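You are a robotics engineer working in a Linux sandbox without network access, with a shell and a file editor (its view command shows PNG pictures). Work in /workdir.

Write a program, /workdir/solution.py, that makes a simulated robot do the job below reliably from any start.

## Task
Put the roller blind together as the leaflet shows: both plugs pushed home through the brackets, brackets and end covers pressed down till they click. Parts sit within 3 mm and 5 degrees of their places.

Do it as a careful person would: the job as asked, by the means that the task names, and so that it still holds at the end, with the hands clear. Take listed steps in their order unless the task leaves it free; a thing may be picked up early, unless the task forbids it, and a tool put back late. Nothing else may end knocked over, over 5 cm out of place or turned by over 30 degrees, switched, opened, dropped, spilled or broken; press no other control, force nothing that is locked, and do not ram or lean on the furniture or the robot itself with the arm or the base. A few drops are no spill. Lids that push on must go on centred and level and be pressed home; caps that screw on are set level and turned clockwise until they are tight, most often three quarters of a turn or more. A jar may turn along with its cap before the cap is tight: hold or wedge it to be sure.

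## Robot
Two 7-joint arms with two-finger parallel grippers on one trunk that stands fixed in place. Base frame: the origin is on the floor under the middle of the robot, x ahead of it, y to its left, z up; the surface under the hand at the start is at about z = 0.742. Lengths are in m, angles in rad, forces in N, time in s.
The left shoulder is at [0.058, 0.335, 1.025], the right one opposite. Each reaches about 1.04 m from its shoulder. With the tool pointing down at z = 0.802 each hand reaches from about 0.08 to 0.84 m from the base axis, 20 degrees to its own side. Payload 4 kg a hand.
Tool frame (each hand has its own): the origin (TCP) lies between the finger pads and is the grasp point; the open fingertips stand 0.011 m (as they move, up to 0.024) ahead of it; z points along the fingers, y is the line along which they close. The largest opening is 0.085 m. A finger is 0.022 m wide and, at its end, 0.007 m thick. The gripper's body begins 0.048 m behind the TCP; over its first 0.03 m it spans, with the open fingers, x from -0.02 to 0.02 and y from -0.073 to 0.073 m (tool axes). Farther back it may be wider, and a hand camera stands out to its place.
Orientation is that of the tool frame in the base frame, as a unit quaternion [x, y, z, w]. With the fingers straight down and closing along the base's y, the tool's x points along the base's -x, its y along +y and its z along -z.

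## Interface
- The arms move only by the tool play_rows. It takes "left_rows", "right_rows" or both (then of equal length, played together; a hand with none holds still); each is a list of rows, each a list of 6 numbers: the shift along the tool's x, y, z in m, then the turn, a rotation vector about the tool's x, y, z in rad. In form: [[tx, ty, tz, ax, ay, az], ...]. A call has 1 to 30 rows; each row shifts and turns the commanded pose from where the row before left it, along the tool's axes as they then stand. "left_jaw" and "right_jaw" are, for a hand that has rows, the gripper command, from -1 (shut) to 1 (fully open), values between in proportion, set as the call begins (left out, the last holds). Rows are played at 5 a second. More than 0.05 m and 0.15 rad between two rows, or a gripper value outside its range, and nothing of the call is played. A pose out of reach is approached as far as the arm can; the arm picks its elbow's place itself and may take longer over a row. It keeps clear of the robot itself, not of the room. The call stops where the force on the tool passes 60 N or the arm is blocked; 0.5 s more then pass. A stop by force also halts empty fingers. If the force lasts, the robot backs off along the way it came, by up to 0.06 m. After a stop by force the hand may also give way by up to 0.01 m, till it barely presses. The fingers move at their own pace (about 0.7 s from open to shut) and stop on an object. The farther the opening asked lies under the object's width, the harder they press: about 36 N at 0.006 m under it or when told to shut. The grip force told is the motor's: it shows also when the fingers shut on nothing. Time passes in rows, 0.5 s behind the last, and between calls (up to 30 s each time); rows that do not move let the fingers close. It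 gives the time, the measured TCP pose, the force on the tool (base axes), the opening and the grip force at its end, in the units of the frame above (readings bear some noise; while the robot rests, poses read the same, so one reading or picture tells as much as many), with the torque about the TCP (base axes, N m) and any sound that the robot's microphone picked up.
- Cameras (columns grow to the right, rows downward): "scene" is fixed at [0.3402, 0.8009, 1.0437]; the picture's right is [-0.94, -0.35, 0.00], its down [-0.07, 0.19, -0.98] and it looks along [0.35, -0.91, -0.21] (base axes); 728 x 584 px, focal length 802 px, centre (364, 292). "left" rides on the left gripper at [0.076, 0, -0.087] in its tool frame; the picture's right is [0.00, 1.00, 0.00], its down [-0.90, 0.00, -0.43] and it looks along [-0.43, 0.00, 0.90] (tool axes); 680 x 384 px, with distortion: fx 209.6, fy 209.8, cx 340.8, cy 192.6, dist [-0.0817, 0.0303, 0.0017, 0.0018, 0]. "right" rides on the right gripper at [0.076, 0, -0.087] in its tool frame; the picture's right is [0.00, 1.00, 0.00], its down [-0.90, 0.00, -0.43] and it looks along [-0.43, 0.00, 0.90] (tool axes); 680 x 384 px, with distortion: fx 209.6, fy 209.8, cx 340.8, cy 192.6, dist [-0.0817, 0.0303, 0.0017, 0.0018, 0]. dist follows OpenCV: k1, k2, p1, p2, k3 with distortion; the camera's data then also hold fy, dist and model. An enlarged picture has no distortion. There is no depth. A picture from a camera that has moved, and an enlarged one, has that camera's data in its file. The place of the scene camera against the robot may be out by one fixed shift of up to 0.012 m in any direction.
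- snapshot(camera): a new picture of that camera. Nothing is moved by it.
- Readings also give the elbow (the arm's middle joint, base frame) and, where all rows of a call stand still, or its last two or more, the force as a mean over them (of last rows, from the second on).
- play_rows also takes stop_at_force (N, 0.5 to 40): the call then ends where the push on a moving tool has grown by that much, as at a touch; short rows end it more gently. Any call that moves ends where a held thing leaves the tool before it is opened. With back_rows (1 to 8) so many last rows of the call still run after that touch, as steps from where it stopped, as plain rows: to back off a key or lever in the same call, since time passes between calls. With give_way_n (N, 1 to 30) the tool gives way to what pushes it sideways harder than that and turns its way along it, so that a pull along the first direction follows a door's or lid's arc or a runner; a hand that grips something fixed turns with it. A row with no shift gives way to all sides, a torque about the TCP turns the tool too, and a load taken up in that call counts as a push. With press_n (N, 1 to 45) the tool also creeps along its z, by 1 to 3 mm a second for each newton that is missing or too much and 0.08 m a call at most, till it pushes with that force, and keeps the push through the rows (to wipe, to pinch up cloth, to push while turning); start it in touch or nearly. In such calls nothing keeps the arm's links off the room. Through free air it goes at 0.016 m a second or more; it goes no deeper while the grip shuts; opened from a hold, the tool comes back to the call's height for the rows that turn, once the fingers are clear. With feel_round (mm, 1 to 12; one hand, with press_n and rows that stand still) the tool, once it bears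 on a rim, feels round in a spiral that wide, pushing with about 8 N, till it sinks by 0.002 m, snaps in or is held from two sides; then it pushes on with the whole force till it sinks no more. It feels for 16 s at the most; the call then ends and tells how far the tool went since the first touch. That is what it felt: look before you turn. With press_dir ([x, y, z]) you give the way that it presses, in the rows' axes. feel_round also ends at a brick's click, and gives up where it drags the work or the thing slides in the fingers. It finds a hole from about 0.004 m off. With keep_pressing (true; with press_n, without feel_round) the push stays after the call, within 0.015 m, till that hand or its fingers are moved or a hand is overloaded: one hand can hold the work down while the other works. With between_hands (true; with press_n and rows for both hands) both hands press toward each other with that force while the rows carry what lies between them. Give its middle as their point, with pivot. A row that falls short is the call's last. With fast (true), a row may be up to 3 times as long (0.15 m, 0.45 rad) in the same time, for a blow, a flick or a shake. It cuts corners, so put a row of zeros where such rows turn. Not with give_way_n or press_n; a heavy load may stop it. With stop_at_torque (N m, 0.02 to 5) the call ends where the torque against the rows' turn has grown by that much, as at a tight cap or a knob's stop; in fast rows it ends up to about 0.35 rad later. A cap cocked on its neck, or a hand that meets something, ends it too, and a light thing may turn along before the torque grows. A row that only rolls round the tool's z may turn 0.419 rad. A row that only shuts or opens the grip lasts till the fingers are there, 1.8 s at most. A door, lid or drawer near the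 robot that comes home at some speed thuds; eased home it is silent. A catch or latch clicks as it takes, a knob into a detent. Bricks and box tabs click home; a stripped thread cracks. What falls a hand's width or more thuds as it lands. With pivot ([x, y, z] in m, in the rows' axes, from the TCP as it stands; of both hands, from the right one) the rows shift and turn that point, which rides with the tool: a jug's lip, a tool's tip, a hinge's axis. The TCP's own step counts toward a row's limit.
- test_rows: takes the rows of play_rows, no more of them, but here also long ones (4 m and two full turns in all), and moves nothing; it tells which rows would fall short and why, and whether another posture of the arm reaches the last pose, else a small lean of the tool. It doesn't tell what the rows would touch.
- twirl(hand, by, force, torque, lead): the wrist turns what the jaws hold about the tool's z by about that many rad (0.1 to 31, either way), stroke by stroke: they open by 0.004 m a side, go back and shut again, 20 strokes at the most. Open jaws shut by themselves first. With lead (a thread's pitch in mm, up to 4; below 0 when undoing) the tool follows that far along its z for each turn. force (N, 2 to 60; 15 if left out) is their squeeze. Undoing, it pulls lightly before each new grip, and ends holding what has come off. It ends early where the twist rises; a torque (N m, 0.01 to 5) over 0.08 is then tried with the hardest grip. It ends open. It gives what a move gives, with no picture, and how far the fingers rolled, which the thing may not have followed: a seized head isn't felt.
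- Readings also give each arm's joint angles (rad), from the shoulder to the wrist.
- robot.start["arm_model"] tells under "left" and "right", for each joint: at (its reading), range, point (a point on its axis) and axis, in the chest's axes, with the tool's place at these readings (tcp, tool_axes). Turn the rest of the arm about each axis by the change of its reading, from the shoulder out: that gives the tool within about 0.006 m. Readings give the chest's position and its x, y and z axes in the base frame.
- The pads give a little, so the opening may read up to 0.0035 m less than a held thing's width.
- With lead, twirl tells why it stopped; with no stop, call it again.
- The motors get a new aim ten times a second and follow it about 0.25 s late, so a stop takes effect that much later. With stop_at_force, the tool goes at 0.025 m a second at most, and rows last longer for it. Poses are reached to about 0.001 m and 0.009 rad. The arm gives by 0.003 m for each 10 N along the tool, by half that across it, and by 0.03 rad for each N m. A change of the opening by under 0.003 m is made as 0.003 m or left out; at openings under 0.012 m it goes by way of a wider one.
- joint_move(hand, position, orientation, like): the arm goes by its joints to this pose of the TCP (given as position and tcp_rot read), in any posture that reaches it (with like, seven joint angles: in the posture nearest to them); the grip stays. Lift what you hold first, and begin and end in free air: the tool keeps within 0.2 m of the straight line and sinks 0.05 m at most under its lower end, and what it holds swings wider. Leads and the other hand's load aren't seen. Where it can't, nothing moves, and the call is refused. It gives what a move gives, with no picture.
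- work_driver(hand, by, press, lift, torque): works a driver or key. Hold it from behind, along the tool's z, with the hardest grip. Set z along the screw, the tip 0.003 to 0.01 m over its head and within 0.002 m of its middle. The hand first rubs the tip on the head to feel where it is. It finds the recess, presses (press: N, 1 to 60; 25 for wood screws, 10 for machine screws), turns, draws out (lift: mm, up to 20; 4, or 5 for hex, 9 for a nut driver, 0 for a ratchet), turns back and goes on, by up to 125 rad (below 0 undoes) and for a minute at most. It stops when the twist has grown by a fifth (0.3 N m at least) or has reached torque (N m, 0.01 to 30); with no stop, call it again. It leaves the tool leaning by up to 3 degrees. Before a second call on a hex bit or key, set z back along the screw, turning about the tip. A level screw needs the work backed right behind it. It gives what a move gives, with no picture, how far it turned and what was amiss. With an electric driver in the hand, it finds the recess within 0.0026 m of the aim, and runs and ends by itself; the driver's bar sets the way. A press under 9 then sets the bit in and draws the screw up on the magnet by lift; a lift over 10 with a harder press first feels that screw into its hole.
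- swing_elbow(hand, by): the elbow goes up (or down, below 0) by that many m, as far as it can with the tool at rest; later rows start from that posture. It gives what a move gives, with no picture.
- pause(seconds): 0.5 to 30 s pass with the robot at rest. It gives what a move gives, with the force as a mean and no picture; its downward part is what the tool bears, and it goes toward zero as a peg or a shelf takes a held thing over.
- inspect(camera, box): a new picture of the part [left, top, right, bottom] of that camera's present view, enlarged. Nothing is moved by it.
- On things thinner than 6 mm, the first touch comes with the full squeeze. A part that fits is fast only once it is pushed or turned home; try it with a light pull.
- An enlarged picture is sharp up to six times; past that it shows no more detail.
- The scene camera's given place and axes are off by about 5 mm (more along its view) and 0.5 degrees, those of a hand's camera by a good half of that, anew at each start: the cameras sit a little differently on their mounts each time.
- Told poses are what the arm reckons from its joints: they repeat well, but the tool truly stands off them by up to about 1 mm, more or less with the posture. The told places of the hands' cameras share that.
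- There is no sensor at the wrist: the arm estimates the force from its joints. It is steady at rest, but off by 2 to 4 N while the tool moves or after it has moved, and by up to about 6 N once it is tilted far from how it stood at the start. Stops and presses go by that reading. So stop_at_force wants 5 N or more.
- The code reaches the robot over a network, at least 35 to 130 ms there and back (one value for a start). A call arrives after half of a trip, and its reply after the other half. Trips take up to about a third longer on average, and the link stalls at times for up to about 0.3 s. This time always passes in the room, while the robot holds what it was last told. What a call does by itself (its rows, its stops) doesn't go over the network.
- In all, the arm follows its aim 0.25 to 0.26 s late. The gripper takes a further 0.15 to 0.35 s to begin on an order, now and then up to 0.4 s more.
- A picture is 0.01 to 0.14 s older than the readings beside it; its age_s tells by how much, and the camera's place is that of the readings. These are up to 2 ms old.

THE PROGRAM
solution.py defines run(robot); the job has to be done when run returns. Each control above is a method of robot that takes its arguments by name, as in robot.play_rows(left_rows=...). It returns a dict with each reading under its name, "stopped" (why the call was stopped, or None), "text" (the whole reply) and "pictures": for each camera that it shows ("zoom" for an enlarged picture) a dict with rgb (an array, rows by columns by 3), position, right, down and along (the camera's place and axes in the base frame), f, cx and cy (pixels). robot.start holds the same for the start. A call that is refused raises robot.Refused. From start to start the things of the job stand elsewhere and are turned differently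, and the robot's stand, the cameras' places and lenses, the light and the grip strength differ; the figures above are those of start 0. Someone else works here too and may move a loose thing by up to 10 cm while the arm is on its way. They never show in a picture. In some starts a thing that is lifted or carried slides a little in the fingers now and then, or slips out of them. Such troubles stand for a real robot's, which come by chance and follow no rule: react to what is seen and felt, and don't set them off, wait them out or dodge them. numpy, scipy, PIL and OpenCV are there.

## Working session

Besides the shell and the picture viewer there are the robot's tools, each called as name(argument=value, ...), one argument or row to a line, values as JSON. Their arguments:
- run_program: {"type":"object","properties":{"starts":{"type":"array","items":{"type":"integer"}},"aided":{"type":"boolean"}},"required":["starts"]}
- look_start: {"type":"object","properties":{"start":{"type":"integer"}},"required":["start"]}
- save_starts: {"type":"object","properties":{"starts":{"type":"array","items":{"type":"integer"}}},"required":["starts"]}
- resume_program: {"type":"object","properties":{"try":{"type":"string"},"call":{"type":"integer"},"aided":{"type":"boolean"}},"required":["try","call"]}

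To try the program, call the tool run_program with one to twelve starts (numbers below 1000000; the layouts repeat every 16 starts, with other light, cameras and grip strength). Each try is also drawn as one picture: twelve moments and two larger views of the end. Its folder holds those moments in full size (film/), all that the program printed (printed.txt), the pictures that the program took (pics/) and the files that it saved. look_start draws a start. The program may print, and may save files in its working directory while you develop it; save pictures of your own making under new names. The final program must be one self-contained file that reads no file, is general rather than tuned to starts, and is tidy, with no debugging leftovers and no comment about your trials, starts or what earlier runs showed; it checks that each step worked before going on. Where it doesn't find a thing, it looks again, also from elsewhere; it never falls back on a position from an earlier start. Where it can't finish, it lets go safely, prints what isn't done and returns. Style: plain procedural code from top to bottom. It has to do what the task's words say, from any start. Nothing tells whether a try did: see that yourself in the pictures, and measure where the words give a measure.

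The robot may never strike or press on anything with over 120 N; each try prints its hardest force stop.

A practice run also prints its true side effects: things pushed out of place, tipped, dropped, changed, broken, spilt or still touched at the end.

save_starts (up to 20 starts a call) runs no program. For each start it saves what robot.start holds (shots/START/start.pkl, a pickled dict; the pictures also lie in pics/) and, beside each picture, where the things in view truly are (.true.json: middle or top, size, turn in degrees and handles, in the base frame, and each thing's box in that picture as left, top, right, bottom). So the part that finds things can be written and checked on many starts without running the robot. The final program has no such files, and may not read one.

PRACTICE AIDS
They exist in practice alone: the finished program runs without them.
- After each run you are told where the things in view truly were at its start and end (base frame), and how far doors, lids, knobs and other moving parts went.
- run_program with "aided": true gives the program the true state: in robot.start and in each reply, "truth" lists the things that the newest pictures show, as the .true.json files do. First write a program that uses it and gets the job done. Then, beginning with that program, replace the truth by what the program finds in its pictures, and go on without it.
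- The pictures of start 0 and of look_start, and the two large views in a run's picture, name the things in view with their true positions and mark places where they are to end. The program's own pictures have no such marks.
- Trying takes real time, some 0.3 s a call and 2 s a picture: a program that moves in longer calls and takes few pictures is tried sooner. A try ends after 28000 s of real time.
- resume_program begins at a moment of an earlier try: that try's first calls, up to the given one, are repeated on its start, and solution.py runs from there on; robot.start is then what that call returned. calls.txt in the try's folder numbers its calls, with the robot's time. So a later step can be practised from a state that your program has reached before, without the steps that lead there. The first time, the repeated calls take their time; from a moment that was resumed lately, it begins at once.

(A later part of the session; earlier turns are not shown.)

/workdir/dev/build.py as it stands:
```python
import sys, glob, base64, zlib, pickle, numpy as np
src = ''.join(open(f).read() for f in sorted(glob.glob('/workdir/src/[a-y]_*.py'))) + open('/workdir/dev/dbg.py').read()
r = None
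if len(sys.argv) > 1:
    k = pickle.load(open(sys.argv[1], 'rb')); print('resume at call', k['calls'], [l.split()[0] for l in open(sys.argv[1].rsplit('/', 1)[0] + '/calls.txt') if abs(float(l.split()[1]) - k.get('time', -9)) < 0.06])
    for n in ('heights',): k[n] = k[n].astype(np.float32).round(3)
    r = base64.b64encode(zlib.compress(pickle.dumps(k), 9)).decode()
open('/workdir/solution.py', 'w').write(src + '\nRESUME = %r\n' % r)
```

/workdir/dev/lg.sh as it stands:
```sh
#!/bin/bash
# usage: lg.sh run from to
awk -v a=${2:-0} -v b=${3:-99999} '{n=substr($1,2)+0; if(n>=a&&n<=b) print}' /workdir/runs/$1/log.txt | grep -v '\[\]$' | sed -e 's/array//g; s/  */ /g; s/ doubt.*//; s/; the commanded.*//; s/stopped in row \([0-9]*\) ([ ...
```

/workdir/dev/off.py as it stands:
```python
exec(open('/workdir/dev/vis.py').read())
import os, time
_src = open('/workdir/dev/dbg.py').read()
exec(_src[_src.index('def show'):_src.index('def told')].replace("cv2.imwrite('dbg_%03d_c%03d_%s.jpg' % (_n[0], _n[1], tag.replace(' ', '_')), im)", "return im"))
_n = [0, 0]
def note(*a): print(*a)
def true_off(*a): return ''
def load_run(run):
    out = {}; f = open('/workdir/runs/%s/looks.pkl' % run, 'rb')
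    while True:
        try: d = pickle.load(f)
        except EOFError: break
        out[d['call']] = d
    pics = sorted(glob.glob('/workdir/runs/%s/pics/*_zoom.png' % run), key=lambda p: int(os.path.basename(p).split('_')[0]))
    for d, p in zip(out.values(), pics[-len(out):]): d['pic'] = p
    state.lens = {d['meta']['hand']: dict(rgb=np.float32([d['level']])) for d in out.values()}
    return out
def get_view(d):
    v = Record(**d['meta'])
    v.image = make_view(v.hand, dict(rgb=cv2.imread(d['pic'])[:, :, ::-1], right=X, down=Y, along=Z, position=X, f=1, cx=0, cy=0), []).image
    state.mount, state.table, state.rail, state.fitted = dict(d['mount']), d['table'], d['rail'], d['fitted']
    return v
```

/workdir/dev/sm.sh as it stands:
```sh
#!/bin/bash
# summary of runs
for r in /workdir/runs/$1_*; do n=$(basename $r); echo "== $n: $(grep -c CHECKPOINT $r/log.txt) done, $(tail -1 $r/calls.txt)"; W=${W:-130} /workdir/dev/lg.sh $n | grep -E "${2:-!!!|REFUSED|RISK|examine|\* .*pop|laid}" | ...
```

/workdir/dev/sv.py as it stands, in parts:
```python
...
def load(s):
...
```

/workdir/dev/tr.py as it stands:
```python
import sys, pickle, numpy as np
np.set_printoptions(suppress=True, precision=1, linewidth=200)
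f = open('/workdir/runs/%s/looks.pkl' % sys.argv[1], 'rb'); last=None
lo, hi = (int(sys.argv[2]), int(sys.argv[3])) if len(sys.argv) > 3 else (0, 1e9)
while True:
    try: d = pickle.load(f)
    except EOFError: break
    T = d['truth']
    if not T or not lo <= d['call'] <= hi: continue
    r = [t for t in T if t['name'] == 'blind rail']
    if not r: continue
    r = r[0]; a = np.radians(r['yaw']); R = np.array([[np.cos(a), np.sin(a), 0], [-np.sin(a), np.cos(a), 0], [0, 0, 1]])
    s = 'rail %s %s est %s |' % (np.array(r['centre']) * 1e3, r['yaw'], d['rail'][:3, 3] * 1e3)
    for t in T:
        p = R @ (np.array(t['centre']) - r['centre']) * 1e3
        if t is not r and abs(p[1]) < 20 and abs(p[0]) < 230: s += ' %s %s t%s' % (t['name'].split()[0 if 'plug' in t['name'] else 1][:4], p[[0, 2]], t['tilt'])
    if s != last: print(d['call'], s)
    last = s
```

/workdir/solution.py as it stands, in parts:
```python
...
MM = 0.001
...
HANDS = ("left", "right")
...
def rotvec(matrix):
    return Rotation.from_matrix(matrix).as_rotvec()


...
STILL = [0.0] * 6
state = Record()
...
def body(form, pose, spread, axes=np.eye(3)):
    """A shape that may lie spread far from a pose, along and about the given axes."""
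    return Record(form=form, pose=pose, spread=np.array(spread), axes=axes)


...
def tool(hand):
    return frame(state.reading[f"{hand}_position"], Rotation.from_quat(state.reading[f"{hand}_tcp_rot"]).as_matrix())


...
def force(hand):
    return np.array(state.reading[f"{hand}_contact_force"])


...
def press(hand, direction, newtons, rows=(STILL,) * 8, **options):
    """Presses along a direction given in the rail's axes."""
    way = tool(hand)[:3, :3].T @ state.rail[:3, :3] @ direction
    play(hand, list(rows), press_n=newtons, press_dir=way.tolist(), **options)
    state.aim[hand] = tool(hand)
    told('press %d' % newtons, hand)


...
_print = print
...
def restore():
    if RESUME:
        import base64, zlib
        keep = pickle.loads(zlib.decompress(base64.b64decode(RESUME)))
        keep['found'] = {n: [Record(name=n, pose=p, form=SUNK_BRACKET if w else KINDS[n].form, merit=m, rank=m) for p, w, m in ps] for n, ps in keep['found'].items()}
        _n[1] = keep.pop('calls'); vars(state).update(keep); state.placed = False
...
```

run_program(
  starts=[14,0,1,2,4,5,6,7],
  aided=true,
)

```text
start 14: the program ran to its end; ended at 1248 s after 522 calls; force stops 0; side effects: none; picture: runs/030_start14/film.png
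truly, at the start (base frame, m): blind rail middle [0.595, 0.145, 0.745], turned 88.0 degrees; blind roller middle [0.484, 0.181, 0.764], turned -79.0 degrees; spring plug middle [0.413, 0.519, 0.753], turned -119.0 degrees; idle plug middle [0.419, -0.176, 0.754], turned 66.0 degrees; blind bracket middle [0.684, 0.278, 0.767], turned -84.0 degrees; blind bracket middle [0.69, 0.229, 0.767], turned -84.0 degrees; end cover middle [0.687, 0.07, 0.749], turned -140.0 degrees; end cover middle [0.724, -0.031, 0.749], turned 57.0 degrees; plug rest middle [0.457, 0.423, 0.744], turned 98.0 degrees; plug rest middle [0.5, -0.116, 0.744], turned -92.0 degrees; backup power module middle [0.48, -0.268, 0.755], turned -92.0 degrees; roller rest middle [0.484, 0.181, 0.742], turned -79.0 degrees; data module middle [0.57, -0.271, 0.755], turned -92.0 degrees; network module middle [0.477, -0.348, 0.755], turned -92.0 degrees; bracket rest middle [0.687, 0.253, 0.743], turned -84.0 degrees
truly, at the end (base frame, m): blind rail middle [0.597, 0.142, 0.745], turned 89.0 degrees; blind roller middle [0.597, 0.142, 0.772], turned -91.0 degrees; spring plug middle [0.6, 0.298, 0.772], turned -91.0 degrees; idle plug middle [0.595, -0.027, 0.772], turned -91.0 degrees; end cover middle [0.6, 0.323, 0.774], turned 89.0 degrees; end cover middle [0.595, -0.038, 0.774], turned -91.0 degrees; socket strip cover middle [0.46, -0.603, 0.754], turned -92.0 degrees; plug rest middle [0.457, 0.423, 0.744], turned 98.0 degrees; network module middle [0.477, -0.348, 0.755], turned -92.0 degrees; cup grid middle [0.042, 0.701, 0.744], turned -2.0 degrees; socket strip base middle [0.59, -0.607, 0.757], turned -92.0 degrees; power module middle [0.567, -0.351, 0.755], turned -92.0 degrees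; screw rest middle [0.451, -0.878, 0.745], turned -92.0 degrees; tank lid middle [0.142, 0.878, 0.744], turned -2.0 degrees; backup power module middle [0.48, -0.268, 0.755], turned -92.0 degrees; phone charger middle [0.541, -0.88, 0.773], turned -92.0 degrees
Trying again: the cover is not where it was

start 0: the program ran to its end; ended at 1160 s after 515 calls; force stops 0; side effects: none; picture: runs/030_start0/film.png
truly, at the start (base frame, m): blind rail middle [0.646, 0.036, 0.751], turned -90.0 degrees; blind roller middle [0.504, 0.071, 0.77], turned -98.0 degrees; spring plug middle [0.691, 0.341, 0.759], turned -157.0 degrees; idle plug middle [0.654, -0.238, 0.759], turned -104.0 degrees; blind bracket middle [0.746, 0.218, 0.773], turned -84.0 degrees; blind bracket middle [0.751, 0.168, 0.773], turned -84.0 degrees; end cover middle [0.737, 0.049, 0.755], turned 159.0 degrees; end cover middle [0.731, -0.165, 0.755], turned 45.0 degrees; plug rest middle [0.529, -0.2, 0.75], turned -93.0 degrees; plug rest middle [0.561, 0.321, 0.75], turned 87.0 degrees; roller rest middle [0.504, 0.071, 0.748], turned -98.0 degrees; backup power module middle [0.505, -0.351, 0.761], turned -93.0 degrees; data module middle [0.595, -0.356, 0.761], turned -93.0 degrees; switch module middle [0.684, -0.362, 0.761], turned -93.0 degrees; bracket rest middle [0.748, 0.193, 0.748], turned -84.0 degrees; network module middle [0.5, -0.431, 0.761], turned -93.0 degrees
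truly, at the end (base frame, m): blind rail middle [0.647, 0.029, 0.751], turned -90.0 degrees; blind roller middle [0.648, 0.029, 0.778], turned -90.0 degrees; spring plug middle [0.646, 0.185, 0.778], turned -90.0 degrees; idle plug middle [0.649, -0.14, 0.778], turned -90.0 degrees; blind bracket middle [0.646, 0.204, 0.773], turned -90.0 degrees; blind bracket middle [0.649, -0.145, 0.773], turned -90.0 degrees; end cover middle [0.646, 0.21, 0.78], turned 90.0 degrees; end cover middle [0.649, -0.151, 0.78], turned -89.0 degrees; water filter middle [0.208, 0.654, 0.796], turned -3.0 degrees; socket strip cover middle [0.475, -0.685, 0.76], turned -93.0 degrees; cup grid middle [0.096, 0.631, 0.75], turned -3.0 degrees; network module middle [0.5, -0.431, 0.761], turned -93.0 degrees; tank lid middle [0.202, 0.805, 0.75], turned -3.0 degrees; water tank middle [0.097, 0.811, 0.805], turned -3.0 degrees; backup power module middle [0.505, -0.351, 0.761], turned -93.0 degrees; drip tray middle [-0.004, 0.637, 0.753], turned -3.0 degrees
Trying again: the cover slipped out of the fingers

start 1: the program ran to its end; ended at 966 s after 408 calls; force stops 0; side effects: none; picture: runs/030_start1/film.png
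truly, at the start (base frame, m): blind rail middle [0.539, 0.136, 0.757], turned -96.0 degrees; blind roller middle [0.384, 0.105, 0.776], turned -100.0 degrees; spring plug middle [0.563, 0.407, 0.765], turned -131.0 degrees; idle plug middle [0.496, -0.106, 0.765], turned 17.0 degrees; blind bracket middle [0.638, 0.232, 0.779], turned -91.0 degrees; blind bracket middle [0.637, 0.182, 0.779], turned -91.0 degrees; end cover middle [0.637, 0.014, 0.76], turned 104.0 degrees; end cover middle [0.567, -0.196, 0.76], turned -149.0 degrees; plug rest middle [0.428, -0.137, 0.756], turned 84.0 degrees; plug rest middle [0.48, 0.372, 0.756], turned 84.0 degrees; backup power module middle [0.397, -0.297, 0.766], turned -96.0 degrees; data module middle [0.486, -0.306, 0.766], turned -96.0 degrees; switch module middle [0.576, -0.315, 0.766], turned -96.0 degrees; bracket rest middle [0.638, 0.207, 0.754], turned -91.0 degrees; network module middle [0.389, -0.376, 0.766], turned -96.0 degrees; power module middle [0.478, -0.386, 0.766], turned -96.0 degrees
truly, at the end (base frame, m): blind rail middle [0.541, 0.139, 0.757], turned -97.0 degrees; blind roller middle [0.541, 0.138, 0.783], turned -97.0 degrees; spring plug middle [0.559, 0.294, 0.784], turned -96.0 degrees; idle plug middle [0.521, -0.029, 0.784], turned -96.0 degrees; blind bracket middle [0.56, 0.312, 0.779], turned -96.0 degrees; blind bracket middle [0.521, -0.034, 0.779], turned -96.0 degrees; end cover middle [0.561, 0.319, 0.785], turned 83.0 degrees; end cover middle [0.52, -0.041, 0.785], turned -96.0 degrees; socket strip cover middle [0.353, -0.629, 0.765], turned -96.0 degrees; socket strip base middle [0.482, -0.642, 0.768], turned -96.0 degrees; network module middle [0.389, -0.376, 0.766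], turned -96.0 degrees; power module middle [0.478, -0.386, 0.766], turned -96.0 degrees; plug rest middle [0.48, 0.372, 0.756], turned 84.0 degrees; backup power module middle [0.397, -0.297, 0.766], turned -96.0 degrees; cup grid middle [0.029, 0.701, 0.755], turned -6.0 degrees; screen module middle [0.568, -0.395, 0.766], turned -96.0 degrees

start 2: the program ran to its end; ended at 1494 s after 641 calls; force stops 0; side effects: none; picture: runs/030_start2/film.png
truly, at the start (base frame, m): blind rail middle [0.518, 0.053, 0.748], turned -91.0 degrees; blind roller middle [0.401, 0.05, 0.767], turned -92.0 degrees; spring plug middle [0.367, 0.382, 0.756], turned 72.0 degrees; idle plug middle [0.605, -0.236, 0.756], turned 90.0 degrees; blind bracket middle [0.603, 0.279, 0.77], turned -59.0 degrees; blind bracket middle [0.628, 0.236, 0.77], turned -59.0 degrees; end cover middle [0.651, 0.099, 0.751], turned 77.0 degrees; end cover middle [0.663, -0.14, 0.751], turned -163.0 degrees; plug rest middle [0.463, -0.19, 0.747], turned -89.0 degrees; plug rest middle [0.401, 0.315, 0.747], turned 66.0 degrees; roller rest middle [0.401, 0.05, 0.744], turned -92.0 degrees; bracket rest middle [0.616, 0.257, 0.745], turned -59.0 degrees; backup power module middle [0.45, -0.343, 0.757], turned -89.0 degrees; data module middle [0.54, -0.341, 0.757], turned -89.0 degrees; switch module middle [0.63, -0.34, 0.757], turned -89.0 degrees
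truly, at the end (base frame, m): blind rail middle [0.516, 0.05, 0.748], turned -91.0 degrees; blind roller middle [0.516, 0.049, 0.774], turned -91.0 degrees; spring plug middle [0.52, 0.206, 0.775], turned -91.0 degrees; idle plug middle [0.511, -0.12, 0.775], turned -91.0 degrees; blind bracket middle [0.511, -0.125, 0.77], turned -91.0 degrees; end cover middle [0.52, 0.23, 0.776], turned 88.0 degrees; end cover middle [0.511, -0.131, 0.776], turned -91.0 degrees; socket strip cover middle [0.446, -0.678, 0.756], turned -89.0 degrees; network module middle [0.452, -0.423, 0.757], turned -89.0 degrees; water filter middle [0.078, 0.637, 0.793], turned 1.0 degrees; backup power module middle [0.45, -0.343, 0.757], turned -89.0 degrees; power module middle [0.542, -0.421, 0.757], turned -89.0 degrees; plug rest middle [0.405, 0.312, 0.747], turned 64.0 degrees; socket strip base middle [0.576, -0.676, 0.759], turned -89.0 degrees; tank lid middle [0.06, 0.786, 0.746], turned 1.0 degrees; data module middle [0.54, -0.341, 0.757], turned -89.0 degrees
Trying again: the bracket slipped out of the fingers
Trying again: the fingers met something over the bracket
Trying again: the fingers met something over the bracket
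Trying again: the bracket slipped out of the fingers
Trying again: the bracket slipped out of the fingers

start 4: the program ran to its end; ended at 1152 s after 511 calls; force stops 0; side effects: none; picture: runs/030_start4/film.png
truly, at the start (base frame, m): blind rail middle [0.528, 0.101, 0.743], turned -90.0 degrees; blind roller middle [0.326, 0.065, 0.756], turned -85.0 degrees; spring plug middle [0.538, 0.362, 0.75], turned 152.0 degrees; idle plug middle [0.403, -0.097, 0.751], turned -8.0 degrees; blind bracket middle [0.64, 0.172, 0.765], turned -89.0 degrees; blind bracket middle [0.641, 0.122, 0.765], turned -89.0 degrees; end cover middle [0.639, 0.028, 0.746], turned 154.0 degrees; end cover middle [0.621, -0.193, 0.746], turned 54.0 degrees; plug rest middle [0.399, 0.356, 0.741], turned 93.0 degrees; roller rest middle [0.392, 0.101, 0.739], turned -87.0 degrees; plug rest middle [0.425, -0.165, 0.741], turned -87.0 degrees; bracket rest middle [0.64, 0.147, 0.74], turned -89.0 degrees; roller blind leaflet middle [0.811, 0.117, 0.866], turned -89.0 degrees; backup power module middle [0.418, -0.318, 0.752], turned -87.0 degrees
truly, at the end (base frame, m): blind rail middle [0.528, 0.095, 0.743], turned -89.0 degrees; blind roller middle [0.529, 0.095, 0.769], turned -89.0 degrees; spring plug middle [0.525, 0.251, 0.769], turned -89.0 degrees; idle plug middle [0.532, -0.075, 0.769], turned -88.0 degrees; blind bracket middle [0.525, 0.269, 0.765], turned -89.0 degrees; blind bracket middle [0.532, -0.08, 0.765], turned -88.0 degrees; end cover middle [0.524, 0.275, 0.771], turned 91.0 degrees; end cover middle [0.533, -0.086, 0.771], turned -89.0 degrees; socket strip cover middle [0.425, -0.653, 0.751], turned -87.0 degrees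; network module middle [0.422, -0.398, 0.752], turned -87.0 degrees; plug rest middle [0.399, 0.356, 0.741], turned 93.0 degrees; socket strip base middle [0.554, -0.647, 0.754], turned -87.0 degrees; power module middle [0.512, -0.393, 0.752], turned -87.0 degrees; backup power module middle [0.418, -0.318, 0.752], turned -87.0 degrees; water filter middle [0.011, 0.648, 0.788], turned 3.0 degrees; data module middle [0.508, -0.314, 0.752], turned -87.0 degrees

start 5: the program ran to its end; ended at 1321 s after 539 calls; force stops 0; side effects: none; picture: runs/030_start5/film.png
truly, at the start (base frame, m): blind rail middle [0.547, 0.1, 0.752], turned -103.0 degrees; blind roller middle [0.416, 0.09, 0.771], turned -104.0 degrees; spring plug middle [0.537, 0.363, 0.76], turned -75.0 degrees; idle plug middle [0.638, -0.155, 0.76], turned -55.0 degrees; blind bracket middle [0.714, 0.211, 0.774], turned -119.0 degrees; blind bracket middle [0.69, 0.167, 0.774], turned -119.0 degrees; end cover middle [0.69, 0.072, 0.768], turned -103.0 degrees; end cover middle [0.648, 0.001, 0.755], turned 114.0 degrees; plug rest middle [0.472, 0.375, 0.751], turned 85.0 degrees; plug rest middle [0.43, -0.145, 0.751], turned -95.0 degrees; roller rest middle [0.416, 0.09, 0.748], turned -104.0 degrees; bracket rest middle [0.702, 0.189, 0.749], turned -119.0 degrees; backup power module middle [0.403, -0.296, 0.761], turned -95.0 degrees; data module middle [0.493, -0.303, 0.761], turned -95.0 degrees; switch module middle [0.582, -0.31, 0.761], turned -95.0 degrees; network module middle [0.397, -0.375, 0.761], turned -95.0 degrees
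truly, at the end (base frame, m): blind rail middle [0.548, 0.097, 0.752], turned -103.0 degrees; blind roller middle [0.548, 0.096, 0.778], turned -103.0 degrees; spring plug middle [0.583, 0.249, 0.779], turned -103.0 degrees; idle plug middle [0.511, -0.069, 0.779], turned -102.0 degrees; blind bracket middle [0.51, -0.073, 0.774], turned -102.0 degrees; end cover middle [0.588, 0.273, 0.781], turned 78.0 degrees; end cover middle [0.508, -0.079, 0.781], turned -102.0 degrees; socket strip cover middle [0.366, -0.629, 0.761], turned -95.0 degrees; socket strip base middle [0.496, -0.639, 0.763], turned -95.0 degrees; network module middle [0.397, -0.375, 0.761], turned -95.0 degrees; power module middle [0.486, -0.383, 0.761], turned -95.0 degrees; plug rest middle [0.472, 0.375, 0.751], turned 85.0 degrees; backup power module middle [0.403, -0.296, 0.761], turned -95.0 degrees; cup grid middle [0.014, 0.694, 0.75], turned -5.0 degrees; screen module middle [0.576, -0.39, 0.761], turned -95.0 degrees; data module middle [0.493, -0.303, 0.761], turned -95.0 degrees
Trying again: the spring plug slipped out of the fingers
Trying again: the idle plug slipped out of the fingers

start 6: the program ran to its end; ended at 2191 s after 884 calls; force stops 0; side effects: none; picture: runs/030_start6/film.png
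truly, at the start (base frame, m): blind rail middle [0.602, 0.032, 0.743], turned -100.0 degrees; blind roller middle [0.467, 0.023, 0.762], turned -97.0 degrees; spring plug middle [0.47, 0.345, 0.751], turned -124.0 degrees; idle plug middle [0.673, -0.241, 0.752], turned 24.0 degrees; blind bracket middle [0.759, 0.121, 0.765], turned -98.0 degrees; blind bracket middle [0.752, 0.071, 0.765], turned -98.0 degrees; end cover middle [0.722, -0.076, 0.747], turned -24.0 degrees; end cover middle [0.733, -0.165, 0.747], turned 112.0 degrees; plug rest middle [0.483, -0.239, 0.759], turned -97.0 degrees; roller rest middle [0.467, 0.023, 0.74], turned -97.0 degrees; plug rest middle [0.542, 0.272, 0.742], turned 83.0 degrees; data module middle [0.54, -0.406, 0.753], turned -97.0 degrees; backup power module middle [0.45, -0.396, 0.753], turned -97.0 degrees; switch module middle [0.629, -0.417, 0.753], turned -97.0 degrees; bracket rest middle [0.755, 0.096, 0.741], turned -98.0 degrees; network module middle [0.441, -0.476, 0.753], turned -97.0 degrees
truly, at the end (base frame, m): blind rail middle [0.606, 0.031, 0.743], turned -101.0 degrees; blind roller middle [0.606, 0.03, 0.77], turned -101.0 degrees; spring plug middle [0.635, 0.184, 0.77], turned -101.0 degrees; idle plug middle [0.575, -0.136, 0.77], turned -100.0 degrees; blind bracket middle [0.574, -0.141, 0.766], turned -100.0 degrees; end cover middle [0.639, 0.208, 0.772], turned -102.0 degrees; end cover middle [0.573, -0.147, 0.772], turned -100.0 degrees; water filter middle [0.207, 0.623, 0.789], turned -7.0 degrees; network module middle [0.441, -0.476, 0.753], turned -97.0 degrees; socket strip cover middle [0.402, -0.728, 0.752], turned -97.0 degrees; cup grid middle [0.094, 0.606, 0.742], turned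 -7.0 degrees; backup power module middle [0.45, -0.396, 0.753], turned -97.0 degrees; tank lid middle [0.209, 0.774, 0.742], turned -7.0 degrees; power module middle [0.531, -0.486, 0.753], turned -97.0 degrees; water tank middle [0.104, 0.786, 0.797], turned -7.0 degrees; data module middle [0.54, -0.406, 0.753], turned -97.0 degrees
Trying again: the bracket slipped out of the fingers
Trying again: the bracket slipped out of the fingers
Trying again: the roller slipped out of the fingers
Trying again: the cover slipped out of the fingers
Trying again: the fingers missed the cover
Trying again: nothing bears the cover
Trying again: the cover can't be taken the right way
Trying again: the cover slipped out of the fingers

start 7: the program ran to its end; ended at 1785 s after 711 calls; force stops 0; side effects: none; picture: runs/030_start7/film.png
truly, at the start (base frame, m): blind rail middle [0.57, 0.103, 0.754], turned -95.0 degrees; blind roller middle [0.436, 0.114, 0.773], turned -96.0 degrees; spring plug middle [0.554, 0.362, 0.762], turned -135.0 degrees; idle plug middle [0.356, -0.021, 0.762], turned 83.0 degrees; blind bracket middle [0.73, 0.141, 0.776], turned -116.0 degrees; blind bracket middle [0.708, 0.096, 0.776], turned -116.0 degrees; end cover middle [0.727, -0.049, 0.757], turned -125.0 degrees; end cover middle [0.575, -0.175, 0.757], turned 176.0 degrees; plug rest middle [0.449, 0.381, 0.753], turned 110.0 degrees; plug rest middle [0.448, -0.155, 0.753], turned -95.0 degrees; roller rest middle [0.436, 0.114, 0.75], turned -96.0 degrees; backup power module middle [0.419, -0.306, 0.763], turned -95.0 degrees; data module middle [0.509, -0.314, 0.763], turned -95.0 degrees; bracket rest middle [0.719, 0.119, 0.751], turned -116.0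 degrees
truly, at the end (base frame, m): blind rail middle [0.592, 0.134, 0.754], turned -96.0 degrees; blind roller middle [0.592, 0.133, 0.781], turned -96.0 degrees; spring plug middle [0.61, 0.289, 0.781], turned -97.0 degrees; idle plug middle [0.574, -0.035, 0.781], turned -96.0 degrees; blind bracket middle [0.612, 0.307, 0.776], turned -97.0 degrees; blind bracket middle [0.573, -0.04, 0.776], turned -96.0 degrees; end cover middle [0.573, -0.046, 0.783], turned -95.0 degrees; end cover middle [0.612, 0.313, 0.783], turned 83.0 degrees; socket strip cover middle [0.381, -0.639, 0.763], turned -95.0 degrees; network module middle [0.413, -0.386, 0.763], turned -95.0 degrees; socket strip base middle [0.51, -0.65, 0.765], turned -95.0 degrees; plug rest middle [0.449, 0.381, 0.753], turned 110.0 degrees; power module middle [0.502, -0.393, 0.763], turned -95.0 degrees; backup power module middle [0.419, -0.306, 0.763], turned -95.0 degrees; cup grid middle [0.036, 0.686, 0.752], turned -5.0 degrees; data module middle [0.509, -0.314, 0.763], turned -95.0 degrees
Trying again: the bracket is not to be seen at its place
Trying again: the bracket slipped out of the fingers
Trying again: the rail is not where it was
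Trying again: the rail is not where it was
Trying again: the fingers missed the bracket
```

```bash
cd /workdir && N=22 dev/sm.sh 030 '!!!|REFUSED|RISK|examine|\* .*pop'
```

```text
== 030_start0: 7 done, 514 1160.3 s snapshot
[260 550s] examine idle plug 0.78 0.60 [ 652. -245.8 761.5] [75.9 14.4 0.1] true[-0.2 -0.3 0.5]
[346 718s] !!! Trying again: the cover slipped out of the fingers
[373 786s] examine cover 0.70 0.43 [750.7 70. 766.5] [ 56.5 0.2 179.7] true[ 0.7 0. -1.5]
[385 834s] REFUSED joint_move it found no way there; nothing moved right [0.74 0.01 0.88] [ 0.08 1.21 -0.37 0.64 -0.46 1.19 -1.61]
[449 988s] examine cover 0.89 0.79 [ 731.1 -164.4 753.9] [ 74.8 89.6 -50.9] true[ 0.1 0.6 -1.1]
== 030_start1: 7 done, 408 965.8 s snapshot
== 030_start14: 7 done, 518 1247.6 s snapshot
[219 524s] * play_rows heard: pop
[343 806s] !!! Trying again: the cover is not where it was
[394 953s] REFUSED joint_move it found no way there; nothing moved right [0.45 0.02 0.98] [ 1.03 0.57 -0.32 2.09 -1.49 -1.21 0.58]
[396 958s] REFUSED joint_move it found no way there; nothing moved right [0.45 0.02 0.98] [ 1.03 0.57 -0.32 2.09 -1.49 -1.21 0.58]
[468 1127s] REFUSED joint_move it found no way there; nothing moved right [ 0.67 -0.07 0.88] [ 0.04 0.9 -0. 1.76 1.27 -0.92 -0.51]
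[470 1131s] REFUSED joint_move it found no way there; nothing moved right [ 0.67 -0.07 0.88] [ 0.04 0.9 -0. 1.76 1.27 -0.92 -0.51]
== 030_start2: 7 done, 641 1494.1 s snapshot
[98 258s] !!! Trying again: the bracket slipped out of the fingers
[125 339s] !!! Trying again: the fingers met something over the bracket
[153 421s] !!! Trying again: the fingers met something over the bracket
[202 543s] !!! Trying again: the bracket slipped out of the fingers
[232 629s] !!! Trying again: the bracket slipped out of the fingers
== 030_start4: 7 done, 511 1151.5 s snapshot
[248 534s] * play_rows heard: pop
[321 695s] * play_rows heard: pop
[331 709s] * play_rows heard: pop
== 030_start5: 7 done, 539 1321.1 s snapshot
[186 474s] !!! Trying again: the spring plug slipped out of the fingers
[235 608s] RISK right room -0.039 low 0.090 arm 0.203 3 [473.7 190.2 883.2] [122.2 -7. 119.3]
[282 683s] * play_rows heard: pop
[328 814s] !!! Trying again: the idle plug slipped out of the fingers
[422 1011s] examine cover 0.75 0.57 [689.9 71. 768.6] [76.9 -0.1 -0.4] true[-0.1 -1. 0.6]
[501 1227s] RISK right room -0.060 low 0.121 arm 0.663 2 [649.9 -85.6 883.2] [ 30.5 -52.3 179.3]
== 030_start6: 7 done, 882 2191.2 s snapshot
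[64 182s] !!! Trying again: the bracket slipped out of the fingers
[111 314s] !!! Trying again: the bracket slipped out of the fingers
[135 380s] examine bracket 0.79 0.69 [675.3 292.1 737.5] [-38.9 89.8 170. ] true[-0.8 -0.1 -0.6]
[241 621s] !!! Trying again: the roller slipped out of the fingers
[378 882s] * play_rows heard: pop
[496 1142s] !!! Trying again: the cover slipped out of the fingers
[521 1210s] examine cover 0.70 0.50 [687.2 -56.7 760.7] [105.4 -0. 179.7] true[ 0.2 -0.7 0.7]
[551 1306s] !!! Trying again: the fingers missed the cover
[577 1373s] examine cover 0.72 0.52 [679.6 -59.7 760.9] [106.3 -0.2 179.6] true[ 0.6 -0.7 0.9]
[612 1485s] !!! Trying again: nothing bears the cover
[692 1676s] !!! Trying again: the cover can't be taken the right way
[717 1752s] examine cover 0.74 0.56 [680. -60.3 760.6] [107.2 -0.2 179.7] true[ 0. -0.3 0.6]
[728 1804s] !!! Trying again: the cover slipped out of the fingers
[753 1877s] examine cover 0.75 0.56 [679. -61.1 760.1] [ 86.5 0.1 179.7] true[ 0. -0.1 0.1]
[765 1924s] REFUSED joint_move it found no way there; nothing moved right [ 0.7 -0.09 0.87] [-0.12 1.07 -0.4 1. -0.5 1.1 1.73] [ 0
[836 2097s] REFUSED joint_move it found no way there; nothing moved right [ 0.45 -0.16 0.97] [-0.43 0.32 -0.5 2. -0.7 0.82 -1.32] 
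== 030_start7: 7 done, 709 1785.2 s snapshot
[83 244s] !!! Trying again: the bracket is not to be seen at its place
[109 322s] !!! Trying again: the bracket slipped out of the fingers
[141 427s] examine bracket 0.70 0.43 [597.3 284.3 758.5] [-94.1 -0.3 -0.1] true[-0.7 -0.6 5.3]
[157 481s] !!! Trying again: the rail is not where it was
[188 578s] examine bracket 0.70 0.45 [599.6 284.1 758.6] [-95.4 -0.4 -0.1] true[-0.4 -0.8 5.3]
[204 631s] !!! Trying again: the rail is not where it was
[238 729s] !!! Trying again: the fingers missed the bracket
[267 794s] * joint_move heard: pop
[602 1516s] REFUSED joint_move it found no way there; nothing moved left [0.61 0.32 0.89] [-0.4 0.91 -0.22 1.18 -0.45 1.34 -1.04] 
[603 1516s] REFUSED joint_move it found no way there; nothing moved left [ 0.62 -0.04 0.92] [ 0.35 0.67 -0.1 1.58 -0.9 0.44 -0.05]
```

```bash
cd /workdir && for r in runs/030_*; do echo -n "$r: "; grep -E "to go|\* .*pop|off seat|CHECKPOINT" $r/log.txt | awk '/CHECKPOINT \(.roller/{on=1} /CHECKPOINT \(.idle/{on=0} on' | sed -E 's/^\[[0-9]+ [0-9]+s\] //; s/to go ([-0-9.]+).*/\1/; s/.*heard: ([a-z]+).*/<\1>/; s/off seat \[ *([-0-9.]+).*/(off \1)/; s/CHECKPOINT.*/|/' | tr '\n' ' '; echo; done; for s in 2 6 7 14; do cp -r runs/030_start$s keep/; done; rm -rf keep/027_start11 keep/027_start12
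```

```text
runs/030_start0: | 50.0 47.7 46.0 45.1 40.9 38.0 34.9 31.3 27.3 24.9 21.3 17.9 14.9 11.6 7.3 4.7 2.4 1.1 -1.6 -2.1 -2.2 -2.0 (off 0.2) | 24.0 23.8 22.6 20.5 18.1 16.0 14.3 11.7 9.6 7.0 5.1 4.1 2.7 1.4 -0.1 -1.2 -1.5 -1.6 (off 0.3) 
runs/030_start1: | 49.5 46.1 41.5 37.1 32.3 28.6 24.0 20.0 15.9 12.7 8.1 3.8 1.0 -0.8 -1.1 -1.1 (off 0.) | 22.9 17.2 12.7 8.2 3.8 0.2 -1.5 -1.6 -1.9 (off 0.4) 
runs/030_start14: | 49.1 46.1 41.3 34.5 27.9 23.3 18.6 13.3 8.6 3.8 -0.1 <pop> -0.7 -1.3 -1.0 (off 0.6) | 22.2 20.0 16.0 11.1 6.5 1.9 -0.2 -0.2 -0.7 -0.8 -0.4 (off 0.2) 
runs/030_start2: | 45.7 37.7 31.4 23.9 17.1 8.9 2.4 -1.9 -1.7 -1.6 (off 0.1) | 23.7 23.7 21.8 19.8 18.3 17.2 15.2 12.8 11.0 9.3 7.3 5.2 4.0 3.0 1.9 0.8 -0.7 -1.4 -1.8 -1.7 (off 0.1) 
runs/030_start4: | 48.3 43.5 37.9 32.2 30.2 28.9 26.9 25.3 22.7 21.0 18.7 16.9 14.6 12.1 9.5 7.2 4.4 2.9 1.3 -0.1 -1.4 <pop> -1.4 -1.8 (off 0.3) | 25.2 <pop> 23.9 23.9 23.5 22.7 22.0 19.4 19.0 18.0 17.5 17.0 <pop> 16.5 13.7 12.3 9.7 7.0 4.1 2.9 1.2 -0.8 -1.7 -1.9 -2.0 (off -0.3) 
runs/030_start5: | 50.3 47.0 45.3 42.5 40.2 36.6 32.5 29.8 26.7 22.6 19.3 17.1 13.1 10.2 7.5 4.6 3.3 1.4 -0.9 <pop> -0.9 -0.7 (off 0.5) | 24.9 22.9 19.4 17.3 14.5 12.0 8.8 5.5 3.4 1.6 -0.0 -0.2 -0.7 -0.8 -0.9 (off 0.4) 
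runs/030_start6: | 50.1 46.1 41.1 36.2 31.9 27.2 22.3 17.6 13.5 8.9 3.3 0.2 -1.3 -1.5 <pop> -1.6 (off 0.1) | 24.1 23.8 23.9 23.5 23.3 18.7 13.4 8.1 4.0 2.2 0.3 -1.3 -1.6 -1.9 -2.0 (off 0.5) 
runs/030_start7: | 51.0 48.3 45.9 42.6 39.5 37.3 34.0 31.2 27.7 24.2 21.0 17.8 15.4 13.0 10.0 7.5 4.5 4.0 2.1 -0.6 -0.7 -0.7 (off -0.1) | 23.0 20.5 17.3 13.5 10.6 7.1 3.0 0.5 -1.3 -1.5 -2.2 -2.2 -2.2 (off 0.5) 
```

```bash
cd /workdir && for a in "030_start14 216 245" "030_start4 246 275" "030_start4 316 375" "030_start5 280 305" "030_start6 375 400"; do echo "== $a"; W=110 dev/lg.sh $a | grep -vE "\* |held|to go [12][0-9]|press 2 " | awk '!/press (13|15|17|19|21) F/ || /pop/ || ++n<3'; done; python3 dev/tr.py 030_start14 225 240;  python3 dev/tr.py 030_start4 250 365; python3 dev/tr.py 030_start5 284 300; python3 dev/tr.py 030_start6 380 400
```

```text
== 030_start14 216 245
[216 520s] press 13 F [ 4.1 8.2 -2.2] gap 38.4
[216 520s] to go 8.6 [ -2.4 -10.1 -0.8]
[217 521s] press 13 F [ 3.6 8.8 -2.7] gap 38.4
[217 521s] to go 3.8 [-1.8 -9.8 -0.3]
[218 522s] to go -0.1 [ -1.5 -10.3 0.4]
[219 524s] press 13 F [ 4.3 11.8 -1.7] gap 38.4 heard: pop
[219 524s] to go -0.7 [ -3. -13.1 -0.5]
[220 525s] to go -1.3 [ -3.1 -15. 1.6]
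[221 527s] to go -1.0 [ -3. -14.5 1.6]
[222 530s] press 1 F [ 2.5 1.5 -1.8] gap 38.4
[235 562s] fit 0.81 0.74 rail [ 2.8 -0.4 1.3][0. 0. 0.6] ERR rail [0.2 1.1 2.4] part [ 0.5 -0.1 -0.5] tilt 75
[235 562s] off seat [0.6 0.5 0.4][-0.3 1.1 -0.2] clicks 0
[239 579s] tip touch [ 1.5 -0.1 -20.1][-0. 0.1 -0.1] F [ 0.8 -0.4 2.8] gap 0.0
[240 581s] press 20 F [-3.1 0.7 21. ] gap 0.0
[241 584s] press 32 F [-6.6 1. 31.2] gap 0.0
[242 586s] press 45 F [-12.5 1.7 42.6] gap 0.0 heard: snap
== 030_start4 246 275
[246 531s] press 13 F [-0.5 12.5 -5.6] gap 38.7
[246 531s] to go -0.1 [ -1.9 -14.5 0.9]
[247 533s] press 13 F [ 1.7 12.3 -6.2] gap 38.7
[247 533s] to go -1.4 [ -0.3 -12.6 2.9]
[248 534s] press 13 F [-1.9 11.2 -4.4] gap 38.7 heard: pop
[248 534s] to go -1.4 [ 0.1 -14.8 2.3]
[249 535s] to go -1.8 [ 0.5 -15.3 2.5]
[250 539s] press 1 F [-1.5 0.5 -2.6] gap 38.7
[263 570s] fit 0.79 0.60 rail [ 2.4 -0.8 -0.6][-0. 0. 1.4] ERR rail [1. 2.1 1.2] part [-0.8 -1.9 -0.1] tilt 10
[263 570s] off seat [ 0.3 1.2 -0.4][-0.4 0.5 -0.6] clicks 0
[267 586s] tip touch [ -0.2 -0.2 -20. ][-0.2 -0. 0.3] F [-0.5 -1.2 -1. ] gap 0.0
[268 588s] press 20 F [-5.2 -0.1 21.9] gap 0.0
[269 591s] press 32 F [-10.7 1.1 31.7] gap 0.0 heard: snap
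== 030_start4 316 375
[317 690s] down [ 0. -0. -0.2][ 0.3 0.1 -0.2] F [-0.2 -3.7 -0.1] gap 65.9
[318 692s] grip [-0.2 0.5 0.3][ 0. -0.2 -0.3] F [ 0.1 -3. -3.1] gap 44.2
[320 694s] press 13 F [ 2.6 -8.5 3.6] gap 38.1
[321 695s] press 15 F [ 1.9 -12.9 2.3] gap 38.1 heard: pop
[322 696s] press 15 F [ 2.2 -15.4 2.4] gap 38.1
[331 709s] press 21 F [ 2.6 -19.3 0.3] gap 38.4 heard: pop
[334 713s] to go 9.7 [-1.8 16.8 0.1]
[335 714s] to go 7.0 [-0.3 16.9 0.5]
[336 716s] to go 4.1 [ 0. 16.4 -0.3]
[337 717s] to go 2.9 [-0.5 16. -0.9]
[338 718s] to go 1.2 [-0.3 16.4 -1.3]
[339 720s] to go -0.8 [-0.9 16. -1.6]
[340 721s] to go -1.7 [-1.1 16. -1.9]
[341 722s] to go -1.9 [ 0.2 16.8 -1.1]
[342 724s] to go -2.0 [-0.3 17. -0.9]
[343 727s] press 1 F [ 4.7 -2.2 4.6] gap 38.4
[357 758s] fit 0.61 0.60 rail [-1.8 2.1 -0.1][-0. 0. -0.3] ERR rail [ 0.4 -0. 2.6] part [ 0.2 -1.1 -0.3] tilt 
[357 758s] off seat [-0.3 1.6 0.1][-0.4 0. 2.7] clicks 2
[362 780s] tip touch [ 0. -0.2 -21. ][0. 0.2 0.1] F [-0.4 -0.2 -1.9] gap 0.0
[363 782s] press 20 F [-4.6 0.7 20.3] gap 0.0
[364 784s] press 32 F [-7.3 0. 31.5] gap 0.0
[365 787s] press 45 F [-11. 0.9 45. ] gap 0.0
[373 811s] tip touch [ -0. 0.1 -20.9][ 0.1 0.1 -0. ] F [0.9 1.5 0.1] gap 0.0
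[374 813s] press 20 F [-4.7 -3.2 21.3] gap 0.0
[375 815s] press 32 F [-7.9 -4. 31.6] gap 0.0
== 030_start5 280 305
[280 680s] press 13 F [ 4.4 10.6 -3.7] gap 38.4
[280 680s] to go 1.4 [-3.7 -9.1 -0.3]
[281 682s] press 13 F [ 3.7 10.3 -3.4] gap 38.4
[281 682s] to go -0.9 [ -2.8 -10.6 0.9]
[282 683s] press 13 F [ 4.2 11.9 -1.9] gap 38.4 heard: pop
[282 683s] to go -0.9 [ -2.7 -12.8 1.1]
[283 684s] to go -0.7 [ -2.5 -12.8 0.2]
[284 688s] press 1 F [1.9 0.9 0.8] gap 38.4
[298 723s] fit 0.78 0.69 rail [ 3.3 -0.6 1.1][ 0. -0. 0.2] ERR rail [0.1 1.5 0.8] part [-0.8 -0. 0.7] tilt 169
[298 723s] off seat [ 0.5 -0.3 0.6][-0.6 1.2 0.4] clicks 0
[302 740s] tip touch [ 1.1 -0.7 -19.1][ 0.1 0.3 -0.2] F [ 1. -0.6 3. ] gap 0.0
[303 742s] press 20 F [-1.8 0.7 19.7] gap 0.0 heard: snap
== 030_start6 375 400
[375 878s] press 13 F [ 3.5 8.2 -1.7] gap 38.8
[375 878s] to go 0.2 [-2.4 -9.8 -3.3]
[376 880s] press 13 F [ 5.4 11.2 -2.1] gap 38.8
[376 880s] to go -1.3 [ -2.3 -11.3 -2.7]
[377 881s] to go -1.5 [ -2.7 -11.4 -0.5]
[378 882s] press 15 F [ 4.9 14.5 -1.5] gap 38.8 heard: pop
[378 882s] to go -1.6 [ -2.6 -13.4 -0.5]
[379 886s] press 1 F [2. 1. 0.7] gap 38.8
[394 921s] fit 0.82 0.60 rail [-0.5 1.1 0. ][-0. 0. 0.3] ERR rail [0.1 0.1 0.8] part [-0.4 0.1 -0.4] tilt 6
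[394 921s] off seat [0.1 1.9 0.4][ 0.3 0.8 -0.3] clicks 0
[398 938s] tip touch [ 0.4 0.1 -18.8][-0.3 -0. 0.1] F [-0.6 -1.5 3.5] gap 0.0
[399 940s] press 20 F [-6.9 0.1 19.7] gap 0.0
[400 943s] press 32 F [-9.2 1.2 31.7] gap 0.0
233 rail [597. 139. 745.] 89.0 est [595.3 139.2 749.1] | roll [ 0. 27.] t9 spri [156.  28.] t75 brac [174.1  24. ] t2 brac [-174.   23.] t0
261 rail [526.  91. 743.] -89.0 est [525.8  90.8 747.8] | roll [ 0. 26.] t1 spri [-155.   27.] t10 brac [-174.   23.] t3 brac [175.  22.] t0
285 rail [527.  91. 743.] -89.0 est [528.1  90.1 747.2] | roll [-1. 26.] t2 spri [-156.   26.] t8 brac [-174.   22.] t0 brac [175.  22.] t0
299 rail [527.  91. 743.] -89.0 est [528.1  90.1 747.2] | roll [-1. 26.] t2 spri [-156.   26.] t8 idle [212.1  30. ] t26 brac [-174.   22.] t0 brac [175.  22.] t0
306 rail [527.  91. 743.] -89.0 est [526.9  88.2 748.7] | roll [-1. 26.] t2 spri [-156.   26.] t8 idle [199.  28.] t26 brac [-174.   22.] t0 brac [175.  22.] t0
307 rail [527.  91. 743.] -89.0 est [526.9  88.2 748.7] | roll [-1. 26.] t2 spri [-156.   26.] t8 idle [199.  27.] t26 brac [-174.   22.] t0 brac [175.  22.] t0
355 rail [525.  93. 743.] -89.0 est [526.8  90.5 748.7] | roll [ 0. 27.] t0 spri [-155.   26.] t9 idle [169.1  28. ] t26 brac [-174.   22.] t0 brac [174.  23.] t4
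296 rail [549.  95. 752.] -103.0 est [547.1  95.2 754.7] | roll [ 1. 26.] t2 spri [-154.8   27. ] t169 brac [-173.4   23. ] t2 brac [174.4  22. ] t0
391 rail [602.  28. 743.] -100.0 est [602.5  26.8 746.8] | roll [-0.2 27. ] t74 spri [-155.5   28. ] t6 brac [-174.8   24. ] t4 brac [174.6  23. ] t0
```

```bash
cd /workdir && W=130 dev/lg.sh 030_start4 375 420 | grep -vE "\* |held" | head -20; python3 dev/tr.py 030_start4 378 520 | cut -c1-260 | tail -4; grep -E " (69[0-4]|50[0-9])\.. s" runs/030_start4/calls.txt; W=130 dev/lg.sh 030_start4 222 229;  W=130 dev/lg.sh 030_start4 312 321
```

```text
[375 815s] press 32 F [-7.9 -4. 31.6] gap 0.0
[376 817s] press 45 F [-10. -6.4 45.4] gap 0.0 heard: snap
[377 820s] press 2 F [-0.4 0.1 2.5] gap 0.0
[378 821s] CHECKPOINT ('idle plug', 1)
[381 830s] refind cover right 0.87 [ 0.6 -5.2 0.3][-0. -0.1 -0.4] true[ 2.1 -4.5 4.8]
[381 830s] plan cover right [7] cost 1.61 [640. -20. 747.9] [90. 90. 0.]
[386 846s] refind cover right 0.92 [-2.9 3.7 -0. ][0.9 0.1 0.5] true[-0.8 -0.7 4.8]
[388 850s] down [-0.8 -0.7 -0.4][-0. 0.3 -0.2] F [ 1.3 -1.8 2.6] gap 70.4
[389 851s] grip [-0.6 -0.5 -0.9][ 0. 0.2 -0.3] F [1.1 0.6 4.4] gap 50.9
[397 876s] laid [0.7 0.4 3.2][ 0. 0.2 -0.2] F [ 1. -1.8 3.5] gap 50.9 stop7: touch
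[402 882s] refind cover right 0.92 [1.2 0.2 2. ][ 0. -0.3 0.1] true[0.2 0.2 3.8]
[402 882s] plan cover left [3] cost 0.39 None
[407 900s] refind cover left 0.78 [-0.4 -0.2 -2.4][-1.8 0.2 0.3] true[-0.1 0. 1.4]
[409 904s] down [ 0.2 -0.4 -0.8][ 0.1 -0.1 0.1] F [ 1.1 -0.4 -1. ] gap 69.4
[410 906s] grip [ 0.1 -0.3 -0.3][ 0.1 -0.1 0.1] F [ 0.7 -0.9 -2.1] gap 50.9
[419 932s] fit 0.60 0.78 rail [ 3.8 1.3 -3.4][ 0. -0. 0.6] ERR rail [ 0.2 0.8 -0.8] part [ 0.2 -0.7 1.3] tilt 2
449 rail [528.  95. 743.] -89.0 est [529.4  94.6 744.9] | roll [ 1. 26.] t3 spri [-155.   26.] t7 idle [170.  26.] t24 brac [-174.   22.] t0 brac [175.  22.] t0 cove [-180.   28.] t0
484 rail [528.  95. 743.] -89.0 est [529.4  94.6 744.9] | roll [ 1. 26.] t3 spri [-155.   26.] t7 idle [170.  26.] t24 brac [-174.   22.] t0 brac [175.  22.] t0 cove [-180.   28.] t0 cove [178.1  94. ] t0
490 rail [528.  95. 743.] -89.0 est [528.4  92.3 749.4] | roll [ 1. 26.] t3 spri [-155.   26.] t7 idle [170.  26.] t24 brac [-174.   22.] t0 brac [175.  22.] t0 cove [-180.   28.] t0 cove [181.  78.] t1
506 rail [528.  95. 743.] -89.0 est [528.6  92.1 749.4] | roll [ 0. 26.] t3 spri [-156.   26.] t7 idle [170.  26.] t24 brac [-174.   22.] t0 brac [175.  22.] t0 cove [-180.   28.] t0 cove [181.1  28. ] t0
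224 501.2 s play_rows
225 503.0 s play_rows
226 504.0 s play_rows
227 505.3 s play_rows
228 506.7 s play_rows
229 508.1 s play_rows
230 509.5 s play_rows
318 691.5 s play_rows
319 692.5 s play_rows
320 693.8 s play_rows
[222 498s] fed F [-0.5 0. -4.5] gap 38.7
[222 498s] [-52.79 0.13 -0.5 ]
[224 501s] down [ 0.2 -0.2 -0.2][-0. 0.2 0. ] F [-0.1 0.3 3.2] gap 66.6
[225 503s] grip [0.4 0.3 0.1][0. 0.1 0. ] F [ 2.3 -2.2 2.3] gap 44.2
[227 505s] press 13 F [-0.4 8.4 -5.6] gap 38.7
[227 505s] to go 48.3 [ 1.2 -7.2 0.1]
[228 507s] press 13 F [ 0.5 7.9 -3. ] gap 38.7
[228 507s] to go 43.5 [-0.6 -7.7 1.5]
[229 508s] press 13 F [-1.1 9.2 -1.5] gap 38.7
[229 508s] to go 37.9 [ 3. -7.6 0.2]
[315 686s] fed F [ 1.8 -1.6 3.6] gap 38.1
[315 686s] [25.58 -0.26 -0.07]
[317 690s] down [ 0. -0. -0.2][ 0.3 0.1 -0.2] F [-0.2 -3.7 -0.1] gap 65.9
[318 692s] grip [-0.2 0.5 0.3][ 0. -0.2 -0.3] F [ 0.1 -3. -3.1] gap 44.2
[320 694s] press 13 F [ 2.6 -8.5 3.6] gap 38.1
[320 694s] to go 25.2 [-0.8 4. -3.9]
[321 695s] * play_rows heard: pop
[321 695s] press 15 F [ 1.9 -12.9 2.3] gap 38.1 heard: pop
[321 695s] to go 23.9 [-0.2 7.4 -3.2]
```

```bash
cd /workdir && cat > dev/e5.py <<'EOF'
# experiment builder: e5.py RUN STATE_K LOOK_CALL body.py
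import sys, glob, pickle, numpy as np, subprocess
exec(open('/workdir/dev/off.py').read())
run, k, upto, body_ = sys.argv[1], sys.argv[2], int(sys.argv[3]), sys.argv[4]
f = open('/workdir/runs/%s/looks.pkl' % run, 'rb'); rail = None
while True:
    try: d = pickle.load(f)
    except EOFError: break
    if d['call'] <= upto: rail = d['rail']
subprocess.run(['python3', '/workdir/dev/build.py', '/workdir/runs/%s/state_%s.pkl' % (run, k)])
open('/workdir/solution.py', 'a').write('''
def truth():
    T = state.robot.snapshot(camera="scene")["truth"]
    r = [t for t in T if t['name'] == 'blind rail'][0]
    R = state.rail[:3, :3].T
    _print('    rail', (R @ (np.array(r['centre']) - state.rail[:3, 3]) * 1e3).round(0), 't%%s' %% r['tilt'], *['%%s %%s t%%s' %% (t['name'][-7:], (R @ (np.array(t['centre']) - r['centre']) * 1e3).round(0), t.get('tilt')) for t in T if t is not r and 'oller' not in t['name'] and abs((R @ (np.array(t['centre']) - r['centre']))[1]) < 0.02 and abs((R @ (np.array(t['centre']) - r['centre']))[0]) < 0.23])
def run(robot):
    vars(state).update(robot=robot, reading=robot.start); restore(); state.rail = np.array(%r); state.grip = None
    state.aim = {hand: tool(hand) for hand in HANDS}
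    experiment()
''' % rail.tolist() + open(body_).read())
EOF
cat > /tmp/x.py <<'EOF'
def experiment():
    hand, other, end, to_go = "right", "left", 1, 25.6 * MM
    start = {h: tool(h) for h in HANDS}; R = state.rail[:3, :3].T
    span = lambda: end * (tool(hand) - tool(other))[:3, 3] @ state.rail[:3, 0]
    at_home = span() - to_go
    truth()
    for newtons in (8, 13, 17, 21, 24, 27, 30, 33):
        press(hand, -end * X, newtons, [STILL] * 12)
        _print(newtons, '%.1f' % (1e3 * (span() - at_home)), *['%s%s%s' % ((R @ force(h)).round(0), (R @ (tool(h) - start[h])[:3, 3] * 1e3).round(1), np.degrees(R @ rotvec(tool(h)[:3, :3] @ start[h][:3, :3].T)).round(1)) for h in (hand, other)], 'POP' * state.pops)
        if newtons in (21, 27, 33): truth()
EOF
python3 dev/e5.py 030_start4 4 312 /tmp/x.py
```

```text
resume at call 282 ['282']
```

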